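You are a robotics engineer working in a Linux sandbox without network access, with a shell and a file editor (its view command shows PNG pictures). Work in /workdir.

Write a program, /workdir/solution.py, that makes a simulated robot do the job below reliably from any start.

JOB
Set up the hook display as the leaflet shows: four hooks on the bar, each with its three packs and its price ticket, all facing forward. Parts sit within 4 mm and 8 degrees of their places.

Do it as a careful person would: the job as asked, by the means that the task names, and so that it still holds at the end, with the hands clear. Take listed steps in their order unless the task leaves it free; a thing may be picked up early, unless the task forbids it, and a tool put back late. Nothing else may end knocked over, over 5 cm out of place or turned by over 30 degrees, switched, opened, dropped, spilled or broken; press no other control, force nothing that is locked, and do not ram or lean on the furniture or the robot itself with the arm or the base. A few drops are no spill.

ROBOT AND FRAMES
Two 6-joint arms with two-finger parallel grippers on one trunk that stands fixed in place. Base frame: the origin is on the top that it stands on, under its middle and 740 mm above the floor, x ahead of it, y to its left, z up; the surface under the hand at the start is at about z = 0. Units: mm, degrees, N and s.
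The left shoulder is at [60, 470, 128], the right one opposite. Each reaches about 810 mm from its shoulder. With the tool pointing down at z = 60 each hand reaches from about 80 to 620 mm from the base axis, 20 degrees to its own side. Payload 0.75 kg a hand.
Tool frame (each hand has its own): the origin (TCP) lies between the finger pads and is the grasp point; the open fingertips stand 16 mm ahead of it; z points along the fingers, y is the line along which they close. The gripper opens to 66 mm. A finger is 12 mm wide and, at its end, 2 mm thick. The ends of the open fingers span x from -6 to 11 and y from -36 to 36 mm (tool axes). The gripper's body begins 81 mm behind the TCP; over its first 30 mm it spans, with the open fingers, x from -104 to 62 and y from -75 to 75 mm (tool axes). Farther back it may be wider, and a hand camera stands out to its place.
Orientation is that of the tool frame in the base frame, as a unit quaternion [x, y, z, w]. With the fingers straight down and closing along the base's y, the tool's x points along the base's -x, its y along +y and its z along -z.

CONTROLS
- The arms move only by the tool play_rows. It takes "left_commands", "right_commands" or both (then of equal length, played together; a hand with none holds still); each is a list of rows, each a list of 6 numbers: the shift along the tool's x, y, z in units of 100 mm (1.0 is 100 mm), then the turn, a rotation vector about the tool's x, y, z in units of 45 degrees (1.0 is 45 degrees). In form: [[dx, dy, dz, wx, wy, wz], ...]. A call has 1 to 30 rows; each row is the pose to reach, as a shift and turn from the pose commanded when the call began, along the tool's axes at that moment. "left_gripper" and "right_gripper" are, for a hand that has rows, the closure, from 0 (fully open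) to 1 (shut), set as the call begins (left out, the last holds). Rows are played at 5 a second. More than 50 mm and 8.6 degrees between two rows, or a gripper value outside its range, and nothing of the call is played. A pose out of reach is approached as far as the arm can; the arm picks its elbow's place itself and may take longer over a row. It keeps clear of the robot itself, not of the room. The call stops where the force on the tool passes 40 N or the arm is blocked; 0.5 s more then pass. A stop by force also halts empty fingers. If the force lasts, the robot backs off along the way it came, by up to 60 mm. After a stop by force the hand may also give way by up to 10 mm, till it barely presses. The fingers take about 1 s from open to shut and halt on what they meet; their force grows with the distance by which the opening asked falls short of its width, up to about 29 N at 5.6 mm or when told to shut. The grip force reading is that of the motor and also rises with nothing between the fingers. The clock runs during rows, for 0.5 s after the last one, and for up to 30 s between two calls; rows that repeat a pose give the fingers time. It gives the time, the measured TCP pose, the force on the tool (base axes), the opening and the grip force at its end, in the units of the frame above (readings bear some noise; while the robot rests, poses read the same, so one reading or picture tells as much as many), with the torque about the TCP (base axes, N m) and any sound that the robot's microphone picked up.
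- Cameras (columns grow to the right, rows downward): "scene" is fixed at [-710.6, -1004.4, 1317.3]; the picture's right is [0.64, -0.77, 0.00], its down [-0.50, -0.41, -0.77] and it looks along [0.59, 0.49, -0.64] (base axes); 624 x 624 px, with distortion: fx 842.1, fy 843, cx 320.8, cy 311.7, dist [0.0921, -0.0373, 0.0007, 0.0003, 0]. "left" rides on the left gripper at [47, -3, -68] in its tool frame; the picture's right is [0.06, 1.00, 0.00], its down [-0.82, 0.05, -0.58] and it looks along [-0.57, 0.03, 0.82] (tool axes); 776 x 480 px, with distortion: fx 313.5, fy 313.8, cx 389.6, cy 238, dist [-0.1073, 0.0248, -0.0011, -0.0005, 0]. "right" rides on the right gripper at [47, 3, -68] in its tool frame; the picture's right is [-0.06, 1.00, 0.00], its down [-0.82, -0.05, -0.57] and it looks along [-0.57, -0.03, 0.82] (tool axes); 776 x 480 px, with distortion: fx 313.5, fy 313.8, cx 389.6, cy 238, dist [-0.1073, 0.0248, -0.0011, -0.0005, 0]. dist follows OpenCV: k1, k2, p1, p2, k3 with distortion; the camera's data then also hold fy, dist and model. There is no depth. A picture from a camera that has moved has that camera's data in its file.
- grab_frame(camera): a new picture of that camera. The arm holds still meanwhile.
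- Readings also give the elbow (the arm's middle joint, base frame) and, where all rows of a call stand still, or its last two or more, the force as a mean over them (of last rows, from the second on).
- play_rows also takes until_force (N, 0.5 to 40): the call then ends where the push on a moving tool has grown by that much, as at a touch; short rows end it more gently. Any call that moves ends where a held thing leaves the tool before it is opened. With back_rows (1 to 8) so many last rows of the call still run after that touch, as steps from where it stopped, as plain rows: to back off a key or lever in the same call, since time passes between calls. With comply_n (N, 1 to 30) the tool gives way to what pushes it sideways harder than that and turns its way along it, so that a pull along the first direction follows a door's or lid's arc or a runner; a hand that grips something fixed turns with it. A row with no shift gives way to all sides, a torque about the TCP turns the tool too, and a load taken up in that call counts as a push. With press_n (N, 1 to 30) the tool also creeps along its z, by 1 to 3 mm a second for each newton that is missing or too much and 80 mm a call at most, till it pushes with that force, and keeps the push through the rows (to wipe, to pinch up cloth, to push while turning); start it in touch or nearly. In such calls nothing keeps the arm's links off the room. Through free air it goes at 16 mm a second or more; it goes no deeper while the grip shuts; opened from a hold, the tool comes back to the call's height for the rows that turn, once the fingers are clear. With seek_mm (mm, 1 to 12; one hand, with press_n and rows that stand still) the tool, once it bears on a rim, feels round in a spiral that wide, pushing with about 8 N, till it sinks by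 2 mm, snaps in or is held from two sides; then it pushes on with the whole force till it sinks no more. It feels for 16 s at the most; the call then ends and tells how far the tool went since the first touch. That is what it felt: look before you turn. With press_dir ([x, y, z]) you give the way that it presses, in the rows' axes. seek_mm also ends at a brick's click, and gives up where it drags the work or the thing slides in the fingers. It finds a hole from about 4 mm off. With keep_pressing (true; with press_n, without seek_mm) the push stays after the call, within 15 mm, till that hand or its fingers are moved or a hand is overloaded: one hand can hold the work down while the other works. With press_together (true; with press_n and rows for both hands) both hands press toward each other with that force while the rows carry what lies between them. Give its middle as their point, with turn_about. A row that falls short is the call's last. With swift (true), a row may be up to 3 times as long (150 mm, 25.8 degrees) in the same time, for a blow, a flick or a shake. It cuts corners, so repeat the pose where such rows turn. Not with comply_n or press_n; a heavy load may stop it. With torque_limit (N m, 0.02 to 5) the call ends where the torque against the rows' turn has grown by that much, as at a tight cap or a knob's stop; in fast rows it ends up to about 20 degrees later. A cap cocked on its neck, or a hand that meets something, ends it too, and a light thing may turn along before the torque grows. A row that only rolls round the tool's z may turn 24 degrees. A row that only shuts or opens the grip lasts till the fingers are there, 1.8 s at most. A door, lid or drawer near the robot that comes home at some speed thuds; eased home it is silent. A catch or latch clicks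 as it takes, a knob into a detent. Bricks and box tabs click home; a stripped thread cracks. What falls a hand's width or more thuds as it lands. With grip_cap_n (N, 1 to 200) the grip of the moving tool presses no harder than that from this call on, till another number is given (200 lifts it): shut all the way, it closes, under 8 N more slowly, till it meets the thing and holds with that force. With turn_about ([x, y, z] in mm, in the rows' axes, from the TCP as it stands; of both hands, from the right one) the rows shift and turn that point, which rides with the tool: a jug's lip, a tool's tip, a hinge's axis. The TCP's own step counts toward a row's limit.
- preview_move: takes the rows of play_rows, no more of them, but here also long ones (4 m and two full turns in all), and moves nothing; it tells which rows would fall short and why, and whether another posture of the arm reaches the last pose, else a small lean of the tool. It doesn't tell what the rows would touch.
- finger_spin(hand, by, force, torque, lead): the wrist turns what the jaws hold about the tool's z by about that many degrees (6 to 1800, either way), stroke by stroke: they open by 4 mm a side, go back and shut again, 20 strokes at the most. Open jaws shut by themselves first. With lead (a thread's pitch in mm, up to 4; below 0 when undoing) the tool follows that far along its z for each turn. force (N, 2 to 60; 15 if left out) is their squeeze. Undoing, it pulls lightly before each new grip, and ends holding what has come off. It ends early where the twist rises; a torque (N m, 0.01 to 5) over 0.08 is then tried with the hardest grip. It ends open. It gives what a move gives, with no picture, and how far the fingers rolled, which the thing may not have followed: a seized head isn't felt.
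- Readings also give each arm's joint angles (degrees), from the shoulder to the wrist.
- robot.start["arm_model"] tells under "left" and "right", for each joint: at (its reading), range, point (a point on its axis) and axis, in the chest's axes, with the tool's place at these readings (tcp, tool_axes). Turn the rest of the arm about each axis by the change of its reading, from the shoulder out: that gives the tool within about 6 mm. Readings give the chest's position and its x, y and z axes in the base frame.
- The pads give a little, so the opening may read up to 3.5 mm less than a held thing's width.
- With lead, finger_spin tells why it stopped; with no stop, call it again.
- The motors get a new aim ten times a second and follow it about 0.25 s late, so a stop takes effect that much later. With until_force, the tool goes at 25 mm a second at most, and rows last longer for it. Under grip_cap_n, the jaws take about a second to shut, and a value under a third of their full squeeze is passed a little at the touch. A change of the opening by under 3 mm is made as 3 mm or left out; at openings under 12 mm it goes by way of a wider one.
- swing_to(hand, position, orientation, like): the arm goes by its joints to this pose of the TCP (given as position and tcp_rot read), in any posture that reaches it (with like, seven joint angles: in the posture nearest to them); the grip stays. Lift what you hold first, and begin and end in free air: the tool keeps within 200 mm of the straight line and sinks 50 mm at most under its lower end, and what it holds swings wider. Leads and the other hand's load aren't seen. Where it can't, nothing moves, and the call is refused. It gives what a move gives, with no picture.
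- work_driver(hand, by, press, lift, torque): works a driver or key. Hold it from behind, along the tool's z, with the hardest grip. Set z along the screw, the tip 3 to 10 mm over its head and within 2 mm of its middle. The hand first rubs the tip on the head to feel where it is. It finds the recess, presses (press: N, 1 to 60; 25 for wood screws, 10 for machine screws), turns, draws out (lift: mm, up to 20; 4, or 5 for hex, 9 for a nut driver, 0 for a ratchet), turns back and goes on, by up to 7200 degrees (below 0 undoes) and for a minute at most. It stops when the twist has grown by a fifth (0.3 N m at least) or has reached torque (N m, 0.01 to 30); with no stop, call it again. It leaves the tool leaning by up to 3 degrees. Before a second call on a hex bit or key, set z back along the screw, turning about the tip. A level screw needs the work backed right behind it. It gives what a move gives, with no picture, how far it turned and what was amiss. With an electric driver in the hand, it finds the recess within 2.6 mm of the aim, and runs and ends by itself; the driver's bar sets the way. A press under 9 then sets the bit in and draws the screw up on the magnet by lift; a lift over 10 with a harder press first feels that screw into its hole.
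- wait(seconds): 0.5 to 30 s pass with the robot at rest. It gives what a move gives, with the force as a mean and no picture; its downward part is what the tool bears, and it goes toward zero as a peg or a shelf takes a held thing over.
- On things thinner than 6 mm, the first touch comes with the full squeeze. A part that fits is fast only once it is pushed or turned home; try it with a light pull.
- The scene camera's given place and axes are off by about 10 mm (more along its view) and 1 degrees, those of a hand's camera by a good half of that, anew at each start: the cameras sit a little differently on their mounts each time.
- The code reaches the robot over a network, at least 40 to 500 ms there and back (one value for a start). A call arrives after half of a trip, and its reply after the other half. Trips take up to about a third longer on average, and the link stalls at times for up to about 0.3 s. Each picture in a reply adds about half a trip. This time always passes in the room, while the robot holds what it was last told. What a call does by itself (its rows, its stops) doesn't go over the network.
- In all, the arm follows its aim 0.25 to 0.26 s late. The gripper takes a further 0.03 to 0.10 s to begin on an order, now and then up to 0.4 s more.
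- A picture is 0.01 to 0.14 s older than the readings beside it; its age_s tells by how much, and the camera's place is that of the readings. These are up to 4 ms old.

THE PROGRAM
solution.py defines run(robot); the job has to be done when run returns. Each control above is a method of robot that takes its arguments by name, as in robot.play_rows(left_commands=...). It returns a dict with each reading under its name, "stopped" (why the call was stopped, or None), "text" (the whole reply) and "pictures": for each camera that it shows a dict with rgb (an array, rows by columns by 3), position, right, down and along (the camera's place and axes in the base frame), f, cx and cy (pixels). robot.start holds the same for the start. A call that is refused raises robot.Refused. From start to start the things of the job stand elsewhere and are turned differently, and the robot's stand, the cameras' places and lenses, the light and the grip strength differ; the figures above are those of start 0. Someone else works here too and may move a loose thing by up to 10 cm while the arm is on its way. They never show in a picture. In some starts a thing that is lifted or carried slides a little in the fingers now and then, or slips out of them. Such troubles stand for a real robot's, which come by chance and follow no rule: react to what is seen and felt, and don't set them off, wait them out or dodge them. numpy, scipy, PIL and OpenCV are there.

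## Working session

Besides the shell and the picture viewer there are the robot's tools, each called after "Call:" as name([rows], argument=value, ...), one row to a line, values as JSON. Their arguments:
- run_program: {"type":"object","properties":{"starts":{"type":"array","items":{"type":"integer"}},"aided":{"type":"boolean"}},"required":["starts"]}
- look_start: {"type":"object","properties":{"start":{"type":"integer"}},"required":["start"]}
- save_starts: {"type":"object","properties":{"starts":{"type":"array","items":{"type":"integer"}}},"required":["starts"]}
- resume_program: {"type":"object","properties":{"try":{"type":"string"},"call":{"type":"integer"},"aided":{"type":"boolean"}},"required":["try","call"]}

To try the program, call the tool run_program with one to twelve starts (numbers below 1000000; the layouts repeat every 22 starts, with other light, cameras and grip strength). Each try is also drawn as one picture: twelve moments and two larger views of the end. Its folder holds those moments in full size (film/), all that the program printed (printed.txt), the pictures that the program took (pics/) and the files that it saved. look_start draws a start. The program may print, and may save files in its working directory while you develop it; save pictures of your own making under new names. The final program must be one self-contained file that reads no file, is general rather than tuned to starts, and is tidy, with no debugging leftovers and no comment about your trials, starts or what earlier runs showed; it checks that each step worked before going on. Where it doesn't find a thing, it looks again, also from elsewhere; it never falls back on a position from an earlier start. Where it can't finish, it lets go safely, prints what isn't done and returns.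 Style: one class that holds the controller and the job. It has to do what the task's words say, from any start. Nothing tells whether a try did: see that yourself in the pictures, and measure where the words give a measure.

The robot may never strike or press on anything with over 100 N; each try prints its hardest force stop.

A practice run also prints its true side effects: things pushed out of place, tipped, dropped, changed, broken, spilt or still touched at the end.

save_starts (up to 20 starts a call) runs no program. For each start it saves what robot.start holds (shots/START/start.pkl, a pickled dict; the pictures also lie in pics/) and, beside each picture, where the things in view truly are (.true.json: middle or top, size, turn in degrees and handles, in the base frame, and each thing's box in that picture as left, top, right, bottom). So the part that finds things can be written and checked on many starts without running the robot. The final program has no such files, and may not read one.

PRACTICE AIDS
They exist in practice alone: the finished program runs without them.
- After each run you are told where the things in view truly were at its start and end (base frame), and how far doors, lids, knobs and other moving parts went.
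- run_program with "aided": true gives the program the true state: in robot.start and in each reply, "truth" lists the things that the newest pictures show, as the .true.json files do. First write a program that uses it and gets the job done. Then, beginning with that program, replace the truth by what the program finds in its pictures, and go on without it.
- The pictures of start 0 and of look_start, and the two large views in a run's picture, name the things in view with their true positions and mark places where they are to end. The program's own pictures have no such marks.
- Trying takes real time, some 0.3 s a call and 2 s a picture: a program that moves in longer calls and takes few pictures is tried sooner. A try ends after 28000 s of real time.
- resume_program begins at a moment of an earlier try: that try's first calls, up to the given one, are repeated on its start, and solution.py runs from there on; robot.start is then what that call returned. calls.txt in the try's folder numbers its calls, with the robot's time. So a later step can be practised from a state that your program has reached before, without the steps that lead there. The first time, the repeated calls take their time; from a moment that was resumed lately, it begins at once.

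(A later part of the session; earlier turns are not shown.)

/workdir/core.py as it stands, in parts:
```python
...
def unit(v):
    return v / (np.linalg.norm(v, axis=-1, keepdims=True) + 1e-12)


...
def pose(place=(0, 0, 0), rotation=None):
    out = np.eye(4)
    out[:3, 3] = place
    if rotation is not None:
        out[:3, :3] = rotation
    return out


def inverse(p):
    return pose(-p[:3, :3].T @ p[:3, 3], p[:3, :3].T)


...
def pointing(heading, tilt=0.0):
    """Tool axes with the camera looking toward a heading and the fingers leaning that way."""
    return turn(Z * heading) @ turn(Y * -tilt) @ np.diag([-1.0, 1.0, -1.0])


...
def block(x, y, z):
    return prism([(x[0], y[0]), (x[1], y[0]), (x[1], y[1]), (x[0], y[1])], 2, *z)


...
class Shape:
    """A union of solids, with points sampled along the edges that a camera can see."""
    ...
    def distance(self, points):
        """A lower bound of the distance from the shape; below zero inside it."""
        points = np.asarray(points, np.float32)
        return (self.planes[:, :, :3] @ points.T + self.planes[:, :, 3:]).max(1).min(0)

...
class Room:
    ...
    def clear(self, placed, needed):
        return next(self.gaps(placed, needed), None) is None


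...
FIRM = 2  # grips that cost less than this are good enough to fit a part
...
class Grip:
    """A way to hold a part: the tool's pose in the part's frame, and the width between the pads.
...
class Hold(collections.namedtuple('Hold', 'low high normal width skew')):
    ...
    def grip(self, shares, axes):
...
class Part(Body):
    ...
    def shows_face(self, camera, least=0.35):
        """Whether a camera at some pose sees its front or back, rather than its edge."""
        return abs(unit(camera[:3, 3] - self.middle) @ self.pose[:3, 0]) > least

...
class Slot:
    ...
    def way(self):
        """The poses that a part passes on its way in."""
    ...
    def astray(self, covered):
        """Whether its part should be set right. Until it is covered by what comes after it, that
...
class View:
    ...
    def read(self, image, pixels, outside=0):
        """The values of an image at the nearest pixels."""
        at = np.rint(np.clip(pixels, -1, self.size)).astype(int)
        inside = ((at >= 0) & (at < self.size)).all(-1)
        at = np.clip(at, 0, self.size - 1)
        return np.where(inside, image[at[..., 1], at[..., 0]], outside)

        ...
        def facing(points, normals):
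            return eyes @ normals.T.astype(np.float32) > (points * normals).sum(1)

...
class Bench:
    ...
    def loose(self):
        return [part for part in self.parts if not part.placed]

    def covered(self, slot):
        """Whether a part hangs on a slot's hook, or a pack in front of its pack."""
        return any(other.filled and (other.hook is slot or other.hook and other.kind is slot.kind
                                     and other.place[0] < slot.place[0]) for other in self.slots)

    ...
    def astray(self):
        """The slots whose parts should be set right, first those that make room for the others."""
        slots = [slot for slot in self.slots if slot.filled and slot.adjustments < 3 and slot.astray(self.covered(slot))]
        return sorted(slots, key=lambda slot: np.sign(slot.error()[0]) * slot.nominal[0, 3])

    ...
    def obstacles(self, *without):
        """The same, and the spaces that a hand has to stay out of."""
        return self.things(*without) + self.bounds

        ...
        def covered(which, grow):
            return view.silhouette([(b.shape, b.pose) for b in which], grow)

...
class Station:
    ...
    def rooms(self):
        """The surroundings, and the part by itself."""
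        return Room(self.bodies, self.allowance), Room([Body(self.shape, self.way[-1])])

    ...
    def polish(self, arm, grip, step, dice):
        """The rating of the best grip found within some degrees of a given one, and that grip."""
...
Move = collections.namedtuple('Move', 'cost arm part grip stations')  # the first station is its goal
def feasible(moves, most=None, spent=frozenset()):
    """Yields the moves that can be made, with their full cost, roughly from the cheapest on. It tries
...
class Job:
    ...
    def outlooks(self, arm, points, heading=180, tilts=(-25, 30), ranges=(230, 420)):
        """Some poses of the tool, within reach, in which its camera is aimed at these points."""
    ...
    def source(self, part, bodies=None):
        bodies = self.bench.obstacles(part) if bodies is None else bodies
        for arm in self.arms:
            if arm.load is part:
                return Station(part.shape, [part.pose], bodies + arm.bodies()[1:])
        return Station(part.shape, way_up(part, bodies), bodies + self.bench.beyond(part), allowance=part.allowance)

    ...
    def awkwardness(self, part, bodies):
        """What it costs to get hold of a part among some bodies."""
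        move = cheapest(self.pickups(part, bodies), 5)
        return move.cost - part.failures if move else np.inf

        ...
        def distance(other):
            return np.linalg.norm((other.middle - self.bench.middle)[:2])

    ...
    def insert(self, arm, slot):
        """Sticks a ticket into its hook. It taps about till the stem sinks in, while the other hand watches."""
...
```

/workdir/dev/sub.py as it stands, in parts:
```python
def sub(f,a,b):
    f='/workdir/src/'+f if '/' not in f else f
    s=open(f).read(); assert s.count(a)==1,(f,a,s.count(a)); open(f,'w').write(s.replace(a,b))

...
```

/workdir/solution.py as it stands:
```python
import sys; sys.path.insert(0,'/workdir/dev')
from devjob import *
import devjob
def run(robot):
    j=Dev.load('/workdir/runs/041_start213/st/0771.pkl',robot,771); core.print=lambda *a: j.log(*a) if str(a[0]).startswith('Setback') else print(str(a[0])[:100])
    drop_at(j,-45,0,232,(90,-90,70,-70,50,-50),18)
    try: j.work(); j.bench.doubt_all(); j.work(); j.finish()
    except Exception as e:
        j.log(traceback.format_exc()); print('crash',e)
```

```bash
cd /workdir && awk 'length>120' core.py | wc -l; grep -n -B3 -A2 -F "strictly = min(" src/*.py; grep -n -B6 -F "FIRM + 0.7 + (skew" src/*.py;  grep -n -B3 -A3 -F "goals += itertools.islice(feas" src/*.py; cat dev/sub.py; diff <(cat src_v8/*.py) core.py | head -150
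```

```text
21
src/d_bench.py-237-            paint = view.read((view.tint if kind.name == 'pack' else view.paint)[kind.colour], pixels)
src/d_bench.py-238-            expected = np.where(kind.printed & (kind.name == 'pack'), 0.7, 1)
src/d_bench.py-239-            painted = max(paint[which].sum() / (expected[which].sum() + 0.5) for which in (seen, seen & ~kind.printed))
src/d_bench.py:240:            strictly = min(support + 0.1, painted + (0.05 if kind.name == 'pack' else 0.45), (support + min(painted, 1)) / 2 + 0.05)
src/d_bench.py-241-            support = max(strictly, support - 0.2) if part.trusted else strictly
src/d_bench.py-242-        else:
src/b_things.py-192-        closing = axes[:, 1]
src/b_things.py-193-        if self.normal is None:
src/b_things.py-194-            tip, normal = self.low + (self.high - self.low) * shares[0] + 4 * axes[:, 2], unit(closing * [0, 1, 1])
src/b_things.py-195-        else:
src/b_things.py-196-            tip, normal = self.low + np.subtract(self.high, self.low) * shares, self.normal * np.sign(closing @ self.normal)
src/b_things.py-197-        skew = angle(closing, normal)
src/b_things.py:198:        return Grip(tip, axes, self.width, FIRM + 0.7 + (skew / 27) ** 2, unit(np.cross(closing, normal)) * skew, self, shares)
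src/f_job.py-352-        slots = [slot for slot in bench.slots if slot.kind is part.kind and not slot.filled]
src/f_job.py-353-        for slot, arm in itertools.product(slots if part.kind is HOOKS else slots[:1], self.arms):
src/f_job.py-354-            target = Station(part.shape, slot.way(), bench.lasting(part))
src/f_job.py:355:            goals += itertools.islice(feasible([Move(grip.cost, arm, part, grip, (target,)) for grip in part.kind.firm]), most)
src/f_job.py-356-        return goals
src/f_job.py-357-
src/f_job.py-358-    def relays(self, part, avoid=None):
def sub(f,a,b):
    f='/workdir/src/'+f if '/' not in f else f
    s=open(f).read(); assert s.count(a)==1,(f,a,s.count(a)); open(f,'w').write(s.replace(a,b))

def block(f,start,end,new):
    f='/workdir/src/'+f if '/' not in f else f
    s=open(f).read(); assert s.count(start)==1,(start,s.count(start)); i=s.index(start); j=s.index(end,i+1) if end else len(s)
    open(f,'w').write(s[:i]+new+s[j:])
640a641,653
> def touches(ticket):
>     """Poses of the shut fingers, as grips, with their tips just above a ticket that lies flat."""
>     grips, points = [], itertools.cycle([(0, 0, 14), (0, -22, 9), (0, 22, 9), (0, -22, 24), (0, 22, 24)])
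>     for heading, tilt, roll in itertools.product(range(0, 360, 15), (12, 25, 35, 41, 46, 50), range(0, 360, 10)):
>         axes, point = pointing(heading, tilt) @ turn(Z * roll), next(points)
>         tip = point + ticket.pose[2, :3] * (6 + 5 * abs(axes[2, 0]))
>         grip = Grip(tip, ticket.pose[:3, :3].T @ axes, 0, tilt / 50 + abs(point[1]) / 40)
>         grip.opening = 0
>         if lowest([(HAND, ticket.pose @ grip.tool)]) > 14:
>             grips.append(grip)
>     return grips
> 
> 
738a752
>         self.stuck = False  # where it has to be dug out
754c768
<         self.slot, self.nearest, self.reachable = slot, np.inf, False
---
>         self.slot, self.nearest, self.reachable, self.stuck = slot, np.inf, False, False
773a788,792
>     def flat(self):
>         """Whether it is a ticket that lies flat on the table."""
>         return self.kind.name == 'ticket' and self.middle[2] < 7
> 
>     @property
1868c1887,1888
<     """Joint angles that lead in small steps out of a tight place, always toward more room."""
---
>     """Joint angles that lead in small steps out of a tight place, always toward more room. If they
>     are to climb above the loose things, each dead end adds to an urge to get away from that place."""
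1874c1894,1895
<         return sum((24 - distance) ** 4 for distance, _ in room.gaps(placed, 24)) / 2000 - climb * height(placed)
---
>         return (sum((24 - distance) ** 4 for distance, _ in room.gaps(placed, 24)) / 2000 - climb * height(placed)
>                 - urge * np.linalg.norm((placed[0][1] - start)[:3, 3]))
1876,1877c1897,1898
<     path, step = [joints], np.r_[Z, 0, 0, 0]
<     for _ in range(24):
---
>     path, start, step, above, urge = [joints], arm.laden(joints)[0][1], np.r_[Z, 0, 0, 0], climb > 0.2, 0
>     for _ in range(32 if above else 24):
1879c1900
<         if room.clear(placed, margin) and (climb < 0.2 or height(placed) == HEADROOM):
---
>         if room.clear(placed, margin) and (not above or height(placed) == HEADROOM):
1887a1909,1910
>         elif above:
>             urge = min(urge + 0.08, 0.4)
1955a1979
>         self.drags = 0  # tries to drag a ticket along the table
2397a2422,2476
>     def ways_out(self, part):
>         """The best ways, with their costs, along which a flat ticket could be dragged to where a hand has more room."""
>         def freedom(at):
>             tools = [pose(at[:3, 3] + Z * 18, pointing(*lean)) for lean in itertools.product(range(0, 360, 30), (0, 25))]
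>             return np.mean([any(arm.slack(arm.joints(tool)) > 4 and room.clear(arm.links(tool, 46), 4)
>                                 for arm in self.arms) for tool in tools])
> 
>         room, ways = Room(self.bench.obstacles(part) + [self.bench.display]), []
>         for far, heading in itertools.product((60, 110, 160, 210), range(0, 360, 30)):
>             end = shifted(part.pose, turn(Z * heading) @ X * far)
>             met = (body for at in stepped([part.pose, end], 8)[2:] for _, body in room.gaps([(part.shape, at)], 1))
>             if self.bench.on_table(end[:3, 3] - X * 60) and not any(met) and (share := freedom(end)) > 0.15:
>                 ways.append((8 * (1 - share) + far / 200, [shifted(end, Z * 12), end, part.pose]))
>         return sorted(ways, key=lambda entry: entry[0])[:8]
> 
>     def dig_out(self, part):
>         """A move that takes off a pack which hangs in the way to a part, or that drags a flat ticket
>         out of a tight place."""
>         @functools.cache
>         def stations(*gone):
>             return [Station(part.shape, way, bench.obstacles(part, *gone), cost=cost + 2 * len(gone)) for cost, way in ways]
> 
>         bench, moves = self.bench, []
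>         hung = [slot.part for slot in bench.slots[::-1] if slot.filled and slot.kind.name == 'pack']
>         source, packs = self.source(part, bench.obstacles(part, *hung)), Room(hung)
>         if part.flat and self.drags < 6:
>             ways, grips, margin = self.ways_out(part), touches(part), 4
>         elif not part.flat and source.way and any(np.linalg.norm(pack.middle - part.middle) < 200 for pack in hung):
>             for arm in self.arms * (not part.stuck):
>                 part.grips += source.improvise(arm, part.kind.holds, self.dice)
>             ways, grips, margin = [(0, source.way)], part.kind.grips + part.grips, 25
>         else:
>             return None
>         for arm, grip in itertools.product(self.arms, grips):
>             tool = part.pose @ grip.tool
>             if arm.slack(arm.joints(tool)) > 2 and source.rooms[0].clear(links := arm.links(tool, grip.opening), 2):
>                 met = [pack for _, pack in packs.gaps(links, margin) if pack]
>                 gone = [pack for pack in hung if any(p.kind is pack.kind and p.middle[0] >= pack.middle[0] for p in met)]
>                 moves += [Move(grip.cost + part.misgiving(grip) + station.cost, arm, part, grip, (station,))
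>                           for station in stations(*gone) if all(pack.moves < 5 for pack in gone)]
>         move = cheapest(moves, 30)
>         part.stuck = move is not None
>         for pack in hung if move else ():
>             if pack not in move.stations[0].bodies:
>                 return self.relay(pack, part.middle - X * 160)
>         return move if part.flat else None
> 
>     def is_stuck(self, part):
>         """Whether a part has to be dug out. A flat ticket has to if the fingers cannot get it, or if
>         packs are about to cover it."""
>         if part.stuck or len(part.snags) > 2:
>             return True
>         beneath = gap(part.shape, shifted(part.pose, Z * 100), DISPLAY, self.bench.display.pose, 10) < 10
>         return part.flat and (beneath and self.due()[0].kind.name == 'pack' or not any(feasible(self.pickups(part))))
> 
2401c2480
<         if part.kind.name == 'ticket' or part.failures > 5:
---
>         if part.kind.name == 'ticket' and not part.stuck or part.failures > 5:
2404c2483
<         if distance < 42:
---
>         if distance < 42 or part.stuck:
2431a2511
>                 (self.dig_out, filter(self.is_stuck, loose)),
2437c2517
<                 (self.clear_middle, wanted), (self.relay, wanted)):
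---
>                 (self.clear_middle, wanted), (self.relay, wanted), (self.dig_out, wanted)):
2542a2623,2637
>     def drag(self, arm, part, grip, way):
>         """Sets the shut fingertips on a flat ticket and draws it along the table. It is then looked for anew."""
>         outside, end, above = (at @ grip.tool for at in way)
>         self.drags += 1
>         self.set_fingers(arm, 0)
>         self.travel(arm, arm.reach(outside))
>         self.look(arm)
>         self.glide(arm, [above])
>         self.settle(arm, above, 2)
>         self.glide(arm, [shifted(tool, Z * -10) for tool in (above, end)], 7, True)
>         self.glide(arm, [outside])
>         if part in self.bench.parts:
>             part.pose = way[1]
>             self.bench.forget(part)
> 
2760a2856,2858
>             if move.grip.width == 0:
>                 self.drag(move.arm, move.part, move.grip, station.way)
>                 return True
```

```bash
cd /workdir && awk 'length>120 {print FILENAME":"FNR":"$0; getline; print "    NEXT:" $0}' src/*.py
```

```text
src/b_things.py:109:SIDES = [Shape([block(x, (-190, 190), (0, 182))], 8) for x in ((13, 150), (-120, 18))]  # the panel and what is beyond it
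    NEXT:WALL = Shape([block((300, 340), (-900, 900), (0, 700))], 50)
src/b_things.py:196:            tip, normal = self.low + np.subtract(self.high, self.low) * shares, self.normal * np.sign(closing @ self.normal)
    NEXT:        skew = angle(closing, normal)
src/b_things.py:198:        return Grip(tip, axes, self.width, FIRM + 0.7 + (skew / 27) ** 2, unit(np.cross(closing, normal)) * skew, self, shares)
    NEXT:
src/d_bench.py:61:        slots = [slot for slot in self.slots if slot.filled and slot.adjustments < 3 and slot.astray(self.covered(slot))]
    NEXT:        return sorted(slots, key=lambda slot: np.sign(slot.error()[0]) * slot.nominal[0, 3])
src/d_bench.py:91:        return [body for body in self.obstacles(part) if body not in self.parts or body.slot or body.kind.name == 'ticket']
    NEXT:
src/d_bench.py:176:                painted = view.read(view.tint[part.kind.colour], pixels[seen]).sum() / max(facing.sum(), 1) if card else 0
    NEXT:                if share > 0.25 and match > 0.58 and match + painted > best[0]:
src/d_bench.py:240:            strictly = min(support + 0.1, painted + (0.05 if kind.name == 'pack' else 0.45), (support + min(painted, 1)) / 2 + 0.05)
    NEXT:            support = max(strictly, support - 0.2) if part.trusted else strictly
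src/d_bench.py:289:            toppled = part.kind.name == 'pack' and part.pose[2, 2] < 0.9  # which fits into the outline of one that stands
    NEXT:            return match > (0.72 if toppled else 0.6) or share < 0.6 or range_ > 1.2 * part.nearest
src/d_bench.py:446:                    accounted = (mask & outline).sum() / min(len(pixels), outline.sum() * (0.4 if kind.colour else 0.3) + 1)
    NEXT:                    gaps = [distance for distance, body in room.gaps([(part.shape, part.pose)], 6) if body]
src/e_plan.py:87:            found = [self.polish(arm, grip, step, dice) for _, grip in sorted(found, key=lambda entry: -entry[0])[:count]]
    NEXT:        return [grip for worth, grip in found if worth > -12]
src/f_job.py:129:            if np.linalg.norm(miss * weights) < 0.9 + attempt / 10 or attempt == (11 if np.linalg.norm(miss) < 5 else 3):
    NEXT:                break
src/f_job.py:259:            choices = {arm: [tool for tool in self.outlooks(arm, points) if not unread or unread.shows_face(tool @ arm.mount)]
    NEXT:                       for arm in self.arms}
src/f_job.py:355:            goals += itertools.islice(feasible([Move(grip.cost, arm, part, grip, (target,)) for grip in part.kind.firm]), most)
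    NEXT:        return goals
src/f_job.py:424:            pairs = sorted(((giving, taking) for taking in takings for giving in givings if giving.arm is not taking.arm),
    NEXT:                           key=lambda pair: pair[0].cost + 1.5 * pair[1].cost)
src/f_job.py:436:        others = [p for p in self.bench.loose() if p is not part and p.slot is None and p.moves < 4 and distance(p) < 150]
    NEXT:        if any(feasible(self.pickups(part))):
src/f_job.py:449:        neighbours = sorted((p for p in self.bench.loose() if p is not part and p.kind.name != 'ticket' and p.moves < 4),
    NEXT:                            key=lambda p: np.linalg.norm(p.middle - part.middle))[:4]
src/f_job.py:464:            tools = [pose(at[:3, 3] + Z * 18, pointing(*lean)) for lean in itertools.product(range(0, 360, 30), (0, 25))]
    NEXT:            return np.mean([any(arm.slack(arm.joints(tool)) > 4 and room.clear(arm.links(tool, 46), 4)
src/f_job.py:481:            return [Station(part.shape, way, bench.obstacles(part, *gone), cost=cost + 2 * len(gone)) for cost, way in ways]
    NEXT:
src/f_job.py:498:                gone = [pack for pack in hung if any(p.kind is pack.kind and p.middle[0] >= pack.middle[0] for p in met)]
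    NEXT:                moves += [Move(grip.cost + part.misgiving(grip) + station.cost, arm, part, grip, (station,))
src/f_job.py:525:            part.reachable = not part.grips and self.awkwardness(part, bench.fixed + bench.bounds + [bench.display]) < 3.5
    NEXT:            return not part.reachable and not any(slot.filled for slot in bench.steps[1])
src/f_job.py:581:        if grip.skew > 10 and not source.rooms[0].clear([(part.shape, source.way[0] @ grip.tool @ inverse(grip.other))], 0):
    NEXT:            return grip, way_up(part, source.bodies, (outside - part.pose @ grip.tool)[:3, 3]) or source.way, outside
```

```bash
cd /workdir && sed -n 1,60p src/a_geometry.py; sed -n 298,437p src/f_job.py
```

```text
"""Sets up the hook display: four hooks on the bar, three packs on each, and the price tickets.

Units are mm, degrees and N. A pose is a 4 x 4 matrix. The frame of every part is the one it has
on the finished display: x away from the robot, y to the left, z up.
"""
import collections
import copy
import functools
import itertools
import math

import cv2
import numpy as np
from scipy.sparse.csgraph import dijkstra
from scipy.spatial.transform import Rotation

X, Y, Z = np.eye(3)
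JOINT_AXES = np.array([Z, Y, Y, Z, Y, Z])


# ---------------------------------------------------------------------------------------- poses

def unit(v):
    return v / (np.linalg.norm(v, axis=-1, keepdims=True) + 1e-12)


def turn(vector):
    """Rotation matrix of a rotation vector in degrees."""
    return cv2.Rodrigues(np.radians(np.asarray(vector, float)))[0]


def turn_of(matrix):
    """Rotation vector of a rotation matrix, in degrees."""
    return Rotation.from_matrix(matrix[:3, :3]).as_rotvec(degrees=True)


def pose(place=(0, 0, 0), rotation=None):
    out = np.eye(4)
    out[:3, 3] = place
    if rotation is not None:
        out[:3, :3] = rotation
    return out


def inverse(p):
    return pose(-p[:3, :3].T @ p[:3, 3], p[:3, :3].T)


def apply(p, points):
    return np.asarray(points, float) @ p[:3, :3].T + p[:3, 3]


def shifted(p, by):
    return pose(p[:3, 3] + by, p[:3, :3])


def nudged(p, step, pivot):
    """The pose shifted by step[:3] and turned by step[3:] about a pivot, all in outer axes."""
    rotation = turn(step[3:])
    return pose(rotation @ (p[:3, 3] - pivot) + pivot + step[:3], rotation @ p[:3, :3])
        """Searches for further grips if the usual ones leave little room at a part. If none leaves
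        enough, less has to do."""
        lasting = self.bench.lasting(part)
        for bodies, bearable in ((lasting, 3.5), (self.bench.obstacles(part), 9)):
            source = self.source(part, bodies)
            if source.way and part.searches < 6 and self.awkwardness(part, bodies) > bearable + 3 * bool(part.grips):
                part.searches += 1
                for arm in self.arms:
                    part.grips += source.improvise(arm, part.kind.holds, self.dice)
                if self.awkwardness(part, lasting) == np.inf:
                    part.allowance = min(1.5 * part.searches, 6)
                    self.examine(part)
                return

    def delivery(self, parts, slots, bearable=np.inf):
        """The best move that takes one of the parts straight to one of the slots, unless it is too awkward."""
        moves = []
        for part in parts:
            pickups = [move for move in self.pickups(part) if move.grip.cost < FIRM]
            for target in (self.target(slot, part) for slot in slots if slot.kind is part.kind):
                moves += [move._replace(cost=move.cost + target.cost, stations=(target,) + move.stations)
                          for move in pickups]
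        move = cheapest(moves)
        return move if move and move.cost < bearable + 2 * move.part.moves else None

    def spots(self, part, rest, avoid):
        """Free places on the table where a part could rest in a given way. They are clear of the
        display, unless the part is due and so will not stay."""
        bench = self.bench
        passing = avoid is None and any(slot.kind is part.kind for slot in self.due())
        bodies = bench.obstacles(part) + [bench.display] * (not passing)
        room, spots = Room(bodies), []
        cells = bench.cells[(bench.cells[:, 0] > 70) & (bench.cells[:, 0] < bench.origin[0] - 60)
                            & (abs(bench.cells[:, 1]) < 600)]
        if avoid is not None:
            cells = cells[np.linalg.norm((cells - avoid)[:, :2], axis=1) > 190]
        odds = 1 + 4 * (abs(cells[:, 1]) < 150)
        for space in (48, 32, 20):
            for cell in self.dice.choice(cells, 900, p=odds / odds.sum()):
                at = pose(rotation=turn(Z * self.dice.uniform(-180, 180) * self.dice.choice([0.2, 1]))) @ rest
                at = shifted(at, (cell - apply(at, part.shape.middle)) * [1, 1, 0])
                if len(spots) < 120 and room.clear([(part.shape, shifted(at, Z * 50))], space) and \
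                        all(body is None for _, body in room.gaps([(part.shape, at)], 0.65 * space)):
                    hindering = gap(part.shape, at, DISPLAY, bench.display.pose, 48) < 48
                    if passing or not hindering:
                        spots.append(Station(part.shape, [shifted(at, Z * 40), at], bodies, None,
                                             (48 - space) / 14 + hindering))
            if len(spots) > 80:
                break
        return spots

    def goals(self, part, most):
        """Some arms and grips, as moves, with which a part could be fitted once its turn has come."""
        bench, goals = self.bench, []
        slots = [slot for slot in bench.slots if slot.kind is part.kind and not slot.filled]
        for slot, arm in itertools.product(slots if part.kind is HOOKS else slots[:1], self.arms):
            target = Station(part.shape, slot.way(), bench.lasting(part))
            goals += itertools.islice(feasible([Move(grip.cost, arm, part, grip, (target,)) for grip in part.kind.firm]), most)
        return goals

    def relays(self, part, avoid=None):
        """Yields moves that put a part down elsewhere, the best first, each with whether the part
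        could be taken to a slot from there."""
        goals, pickups = self.goals(part, 6), self.pickups(part)
        for rest in (*part.kind.rests[:4], grounded(part.shape, part.pose[:3, :3])):
            suited = [move for move in pickups if lowest([(HAND, rest @ move.grip.tool)]) > 8]
            by_arm = [feasible([move for move in suited if move.arm is arm]) for arm in self.arms]
            spots, tried = None, set()
            while len(tried) < 16 and (firsts := [move for moves in by_arm for move in itertools.islice(moves, 10)]):
                spots, moves = self.spots(part, rest, avoid) if spots is None else spots, []
                for spot in spots:
                    onward = min((goal.cost + spot.strain(goal.arm, goal.grip) for goal in goals), default=np.inf)
                    far = np.linalg.norm((spot.way[-1] - part.pose)[:2, 3]) / 700
                    aside = np.linalg.norm((spot.way[-1][:3, 3] - self.bench.middle)[:2]) / 150
                    moves += [move._replace(cost=move.cost + spot.cost + far + min(onward, 8 + aside), stations=(spot,))
                              for move in firsts if spot not in tried]
                for move in feasible(moves, 400, tried):
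                    tried.add(move.stations[0])
                    yield move, any(feasible([goal._replace(stations=move.stations) for goal in goals]))
            if tried:
                return

    def relay(self, part, avoid=None, makeshift=True):
        """The best of those moves from which the part can go on; else, as a makeshift, the best."""
        first = None
        for move, leads_on in self.relays(part, avoid):
            if leads_on:
                return move
            first = first or move
        return first if makeshift else None

    def clear_away(self, part):
        """A move that takes a part on toward its slot, or else just away from the display."""
        return self.relay(part, makeshift=False) or self.relay(part, self.bench.origin)

    def meeting(self, giving, taking):
        """A move that begins as one does and leads to a place in the air where another can take over."""
        def rate(at):
            place = Station(shape, [at], [])
            return sum(place.strain(move.arm, move.grip) + (at[2] @ move.grip.tool[:, 2] + 1) ** 2
                       for move in (giving, taking))

        shape, bodies = giving.part.shape, self.bench.obstacles(giving.part)
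        poses = [pose(self.bench.middle + self.dice.uniform((-50, -60, 190), (20, 60, 280)), axes)
                 for axes in Rotation.random(1500, rng=self.dice).as_matrix()]
        for at in sorted(poses, key=rate)[:12]:
            cost = rate(at)
            for one, other in itertools.permutations((giving, taking)):
                links = [Body(*link) for link in other.arm.links(at @ other.grip.tool, other.grip.width)]
                cost += Station(shape, [at], bodies + links).access(one.arm, one.grip)[0]
            if cost < 2.5:
                return giving._replace(cost=giving.cost + cost, stations=(Station(shape, [at], bodies, taking=taking),))
        return None

    def handover(self, part):
        """A move that passes a part to the other hand, which can then fit it, or else pass it back."""
        def returns():
            for arm, grip in itertools.product(self.arms, part.kind.firm):
                goal = next((goal for goal in goals if goal.arm is not arm and grip.suits(goal.grip)), None)
                if goal:
                    yield Move(grip.cost + goal.cost, arm, part, grip, ())

        pickups, goals = self.pickups(part), sorted(self.goals(part, 60), key=lambda move: move.cost)
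        givings = [move for arm in self.arms
                   for move in itertools.islice(feasible([move for move in pickups if move.arm is arm]), 60)]
        for takings in (goals, returns()) if givings else ():
            pairs = sorted(((giving, taking) for taking in takings for giving in givings if giving.arm is not taking.arm),
                           key=lambda pair: pair[0].cost + 1.5 * pair[1].cost)
            for pair in itertools.islice((pair for pair in pairs[:6000] if pair[0].grip.suits(pair[1].grip)), 20):
                if move := self.meeting(*pair):
                    return move
        return None

    def clear_middle(self, part):
        """A move that makes room for a part where both hands can reach it."""
        def distance(other):
            return np.linalg.norm((other.middle - self.bench.middle)[:2])

        others = [p for p in self.bench.loose() if p is not part and p.slot is None and p.moves < 4 and distance(p) < 150]
        if any(feasible(self.pickups(part))):
```

```bash
cd /workdir && cp core.py tmp/core_before.py && python - <<'E'
import sys; sys.path.insert(0,'dev')
from sub import *
sub('b_things.py',"SIDES = [Shape([block(x, (-190, 190), (0, 182))], 8) for x in ((13, 150), (-120, 18))]  # the panel and what is beyond it",
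 "SIDES = [Shape([block(x, (-190, 190), (0, 182))], 8) for x in ((13, 150), (-120, 18))]  # the panel, and beyond it")
sub('b_things.py',"            tip, normal = self.low + np.subtract(self.high, self.low) * shares, self.normal * np.sign(closing @ self.normal)\n",
 "            tip = self.low + np.subtract(self.high, self.low) * shares\n            normal = self.normal * np.sign(closing @ self.normal)\n")
sub('b_things.py',"        return Grip(tip, axes, self.width, FIRM + 0.7 + (skew / 27) ** 2, unit(np.cross(closing, normal)) * skew, self, shares)",
 "        cost = FIRM + 0.7 + (skew / 27) ** 2\n        return Grip(tip, axes, self.width, cost, unit(np.cross(closing, normal)) * skew, self, shares)")
sub('d_bench.py',"        slots = [slot for slot in self.slots if slot.filled and slot.adjustments < 3 and slot.astray(self.covered(slot))]",
 "        slots = [slot for slot in self.slots\n                 if slot.filled and slot.adjustments < 3 and slot.astray(self.covered(slot))]")
sub('d_bench.py',"        return [body for body in self.obstacles(part) if body not in self.parts or body.slot or body.kind.name == 'ticket']",
 "        return [body for body in self.obstacles(part)\n                if body not in self.parts or body.slot or body.kind.name == 'ticket']")
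sub('d_bench.py',"painted = view.read(view.tint[part.kind.colour], pixels[seen]).sum() / max(facing.sum(), 1) if card else 0",
 "painted = (view.read(view.tint[part.kind.colour], pixels[seen]).sum() / max(facing.sum(), 1)\n                           if card else 0)")
sub('d_bench.py',"(0.05 if kind.name == 'pack' else 0.45), (support","(0.05 if kind.name == 'pack' else 0.45),\n                           (support")
sub('d_bench.py',"  # which fits into the outline of one that stands","  # it fits into a standing one's outline")
sub('d_bench.py',"                    accounted = (mask & outline).sum() / min(len(pixels), outline.sum() * (0.4 if kind.colour else 0.3) + 1)",
 "                    at_most = min(len(pixels), outline.sum() * (0.4 if kind.colour else 0.3) + 1)\n                    accounted = (mask & outline).sum() / at_most")
sub('e_plan.py',"found = [self.polish(arm, grip, step, dice) for _, grip in sorted(found, key=lambda entry: -entry[0])[:count]]",
 "found = [self.polish(arm, grip, step, dice)\n                     for _, grip in sorted(found, key=lambda entry: -entry[0])[:count]]")
sub('f_job.py',"            if np.linalg.norm(miss * weights) < 0.9 + attempt / 10 or attempt == (11 if np.linalg.norm(miss) < 5 else 3):",
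 "            last = 11 if np.linalg.norm(miss) < 5 else 3\n            if np.linalg.norm(miss * weights) < 0.9 + attempt / 10 or attempt == last:")
sub('f_job.py',"""            choices = {arm: [tool for tool in self.outlooks(arm, points) if not unread or unread.shows_face(tool @ arm.mount)]
                       for arm in self.arms}""",
"""            choices = {arm: [tool for tool in self.outlooks(arm, points)
                             if not unread or unread.shows_face(tool @ arm.mount)] for arm in self.arms}""")
sub('f_job.py',"            goals += itertools.islice(feasible([Move(grip.cost, arm, part, grip, (target,)) for grip in part.kind.firm]), most)",
 "            moves = [Move(grip.cost, arm, part, grip, (target,)) for grip in part.kind.firm]\n            goals += itertools.islice(feasible(moves), most)")
sub('f_job.py',"""            pairs = sorted(((giving, taking) for taking in takings for giving in givings if giving.arm is not taking.arm),
                           key=lambda pair: pair[0].cost + 1.5 * pair[1].cost)""",
"""            pairs = [(giving, taking) for taking in takings for giving in givings if giving.arm is not taking.arm]
            pairs.sort(key=lambda pair: pair[0].cost + 1.5 * pair[1].cost)""")
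sub('f_job.py',"        others = [p for p in self.bench.loose() if p is not part and p.slot is None and p.moves < 4 and distance(p) < 150]",
 "        others = [p for p in self.bench.loose()\n                  if p is not part and p.slot is None and p.moves < 4 and distance(p) < 150]")
sub('f_job.py',"""        neighbours = sorted((p for p in self.bench.loose() if p is not part and p.kind.name != 'ticket' and p.moves < 4),
                            key=lambda p: np.linalg.norm(p.middle - part.middle))[:4]""",
"""        others = [p for p in self.bench.loose() if p is not part and p.kind.name != 'ticket' and p.moves < 4]
        neighbours = sorted(others, key=lambda p: np.linalg.norm(p.middle - part.middle))[:4]""")
sub('f_job.py',"            tools = [pose(at[:3, 3] + Z * 18, pointing(*lean)) for lean in itertools.product(range(0, 360, 30), (0, 25))]",
 "            tools = [pose(at[:3, 3] + Z * 18, pointing(*lean))\n                     for lean in itertools.product(range(0, 360, 30), (0, 25))]")
sub('f_job.py',"cost=cost + 2 * len(gone)) for cost, way in ways]","cost=cost + 2 * len(gone))\n                    for cost, way in ways]")
sub('f_job.py',"gone = [pack for pack in hung if any(","gone = [pack for pack in hung\n                        if any(")
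sub('f_job.py',"            part.reachable = not part.grips and self.awkwardness(part, bench.fixed + bench.bounds + [bench.display]) < 3.5",
 "            bodies = bench.fixed + bench.bounds + [bench.display]\n            part.reachable = not part.grips and self.awkwardness(part, bodies) < 3.5")
sub('f_job.py',"        if grip.skew > 10 and not source.rooms[0].clear([(part.shape, source.way[0] @ grip.tool @ inverse(grip.other))], 0):",
 "        squared = source.way[0] @ grip.tool @ inverse(grip.other)\n        if grip.skew > 10 and not source.rooms[0].clear([(part.shape, squared)], 0):")
E
dev/build.sh; awk 'length>120' core.py | wc -l; grep -n "\.other\b" src/b_things.py; grep -n "at_most" core.py; sed -n 135,175p src/b_things.py; python -c "import core"; (timeout 500 python dev/dry.py 0 | tail -3) 
```

```text
0
137:        self.other = nudged(self.tool, np.r_[0, 0, 0, skew], tip)
153:            grip.tool, grip.other = self.other, self.tool
1715:                    at_most = min(len(pixels), outline.sum() * (0.4 if kind.colour else 0.3) + 1)
1716:                    accounted = (mask & outline).sum() / at_most
        self.hold, self.shares = hold, shares  # what it was made from, unless it is a usual one
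        self.tool = pose(tip - axes @ FINGERTIP, axes)
        self.other = nudged(self.tool, np.r_[0, 0, 0, skew], tip)
        self.skew, self.cost = np.linalg.norm(skew), cost
        slant = math.radians(min(self.skew, 60))
        self.width = width / math.cos(slant) + 14 * math.tan(slant)
        self.opening = min(self.width + (22 if cost < FIRM else 13), 66)
        self.least = max(width - 4.5, 0.3 * width)  # below this reading the fingers are empty

    def suits(self, other):
        """Whether one hand can hold the part in this way while the other holds it in that."""
        room = Room([Body(*link) for link in hand(shifted(self.tool, Z * 1000), self.opening)])
        return room.clear(hand(shifted(other.tool, Z * 1000), other.opening), 9)

    def closed(self, miss, width):
        """The grip as it is once the fingers, which missed their aim a little, have shut to a width."""
        grip = copy.copy(self)
        if width < (self.least + self.width) / 2:
            grip.tool, grip.other = self.other, self.tool
        grip.tool, grip.width = grip.tool @ inverse(pose(miss[:3, 3] * [1, 0, 1], turn(turn_of(miss) * Y))), width
        return grip

    def slid(self, width):
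        """The grip once the part has slid so far that the fingers hold a narrower piece of it."""
        grip = copy.copy(self)
        grip.width, grip.least, grip.cost = width, max(width - 3, 0.3 * width), FIRM
        return grip


def fan(centre, depth, closing, width, cost, angles, straight=-Z):
    """Grips that close along one axis and come from several directions, the camera either side."""
    grips = []
    for a, side in itertools.product(angles, (1, -1)):
        approach = turn(closing * -a) @ straight
        axes = np.array([np.cross(closing * side, approach), closing * side, approach]).T
        grips.append(Grip(centre + approach * depth, axes, width, cost + 0.2 * (side < 0) + min(abs(a - 10), 90) / 60))
    return grips


def touches(ticket):
    """Poses of the shut fingers, as grips, with their tips just above a ticket that lies flat."""
Setback: the bar is not where it was expected.
Setback: the bar is not where it was expected.
0 moves 10 rows 1152 looks 50 cpu 14 undone ['hook 1', 'hook 2', 'hook 3'] parts 20
```

```bash
cd /workdir && grep -n "located" dev/dry.py dev/mc2.py | head; sed -n 1,60p dev/dry.py | cut -c1-220
```

```text
# dry.py layout [-v]: planner dry run on a surveyed state (no pictures, perfect motion)
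from devjob import *
import replay,glob
class Dry(Dev):
    def log(s,*a):
        s.lines.append(f'[c{time.process_time():.0f}] '+' '.join(map(str,a)))
        if '-v' in sys.argv: print(s.lines[-1],flush=True)
    def save(s,n): pass
    def survey(s): pass
    def play(s,arm,poses,**o): return {}
    def follow(s,arm,path,touching=False):
        arm.read=arm.frames(path[-1])[5]; s.rows+=len(path)+5
        if arm.load: arm.load.pose=arm.tool@inverse(arm.grip.tool)
    def set_fingers(s,arm,w,squeeze=200): arm.width=w or s.cur.least+1; s.rows+=8
    def look(s,arm):
        for p in s.bench.parts: p.seen=arm.view.number
        s.nl+=1
        return arm.view
    def take(s,arm,part,grip): s.cur=grip; Job.take(s,arm,part,grip)
    def next_move(s,slots):
        open(f'tmp/dry_last{s.L}.pkl','wb').write(s.state())
        m=Dev.next_move(s,slots)
        if m is None and not any(a.load for a in s.arms): raise SystemExit
        if m is None: return m
        s.nm+=1; s.worst=max(s.worst,m.cost)
        if s.nm>48: raise SystemExit
        return m
    def grasp(s,arm,part,grip,outside): s.cur=grip; Job.grasp(s,arm,part,grip,outside)
    def drag(s,arm,part,grip,way):
        s.cur=grip; Job.drag(s,arm,part,grip,way); arm.width=0
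        p=Part(part.kind,nudged(way[1],np.r_[unit((way[2]-way[1])[:3,3])*10,Z*s.dice.uniform(-60,60)],way[1][:3,3])); p.doubt_left=0; p.front=3; s.bench.parts.append(p); s.log('DRAGGED MOVE')
    put=Job.put; settle=Job.settle; carry=Job.carry; lower=Job.lower
def state(L):
    import re
    for r in sorted(glob.glob('runs/0[2-9]*_start*'),reverse=True):
        if int(r.split('start')[1])%22==L and os.path.exists(r+'/log.txt'):
            t=open(r+'/log.txt').read(); m=re.search(r'^\[(\d+) [^\n]*\] MOVE',t,re.M)
            if m and 'ready True' in t:
                f=[f for f in replay.looks(r[5:]) if int(f[-8:-4])>int(m[1])]
                if f: return pickle.load(open(f[0],'rb'))[2]
    f=glob.glob(f'runs/01[34]_start{L+22}/st/surveyed.pkl')+[f'tmp/L{L}.pkl']
    return open(f[0],'rb').read()
def dry(L):
    s=Dry.load(state(L)); s.robot=replay.Fake(); s.rows=s.nl=s.nm=s.worst=0; s.lines=[]; s.L=L
    s.bench.steps=display_slots(s.bench.origin); s.bench.slots=sum(s.bench.steps,[])
    for p in s.bench.parts: p.searches=p.allowance=0; p.grips=[]
    s.dice=np.random.default_rng(int(os.environ.get('SEED',0)))
    try: s.work()
    except (SystemExit,SystemError): pass
    open(f'tmp/dry{L}.txt','w').write('\n'.join(s.lines))
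    print(L,'moves',s.nm,'rows',s.rows,'looks',s.nl,'cpu %.0f'%time.process_time(),'undone',[x.name for x in s.bench.slots if not x.filled][:3],'parts',len(s.bench.parts))
if __name__=='__main__': dry(int(sys.argv[1]))
```

```bash
cd /workdir && sed -i 's/^        s.nl+=1$/        s.nl+=1; arm.view.located=True/' dev/dry.py && (timeout 560 python dev/dry.py 0 | tail -2) & cd /workdir; sleep 1; (timeout 560 python dev/dry.py 14 | tail -2); wait; cp core.py solution.py; cp -r src src_v9
```

```text
0 moves 30 rows 4890 looks 188 cpu 41 undone [] parts 20
14 moves 28 rows 4622 looks 179 cpu 82 undone [] parts 20
```

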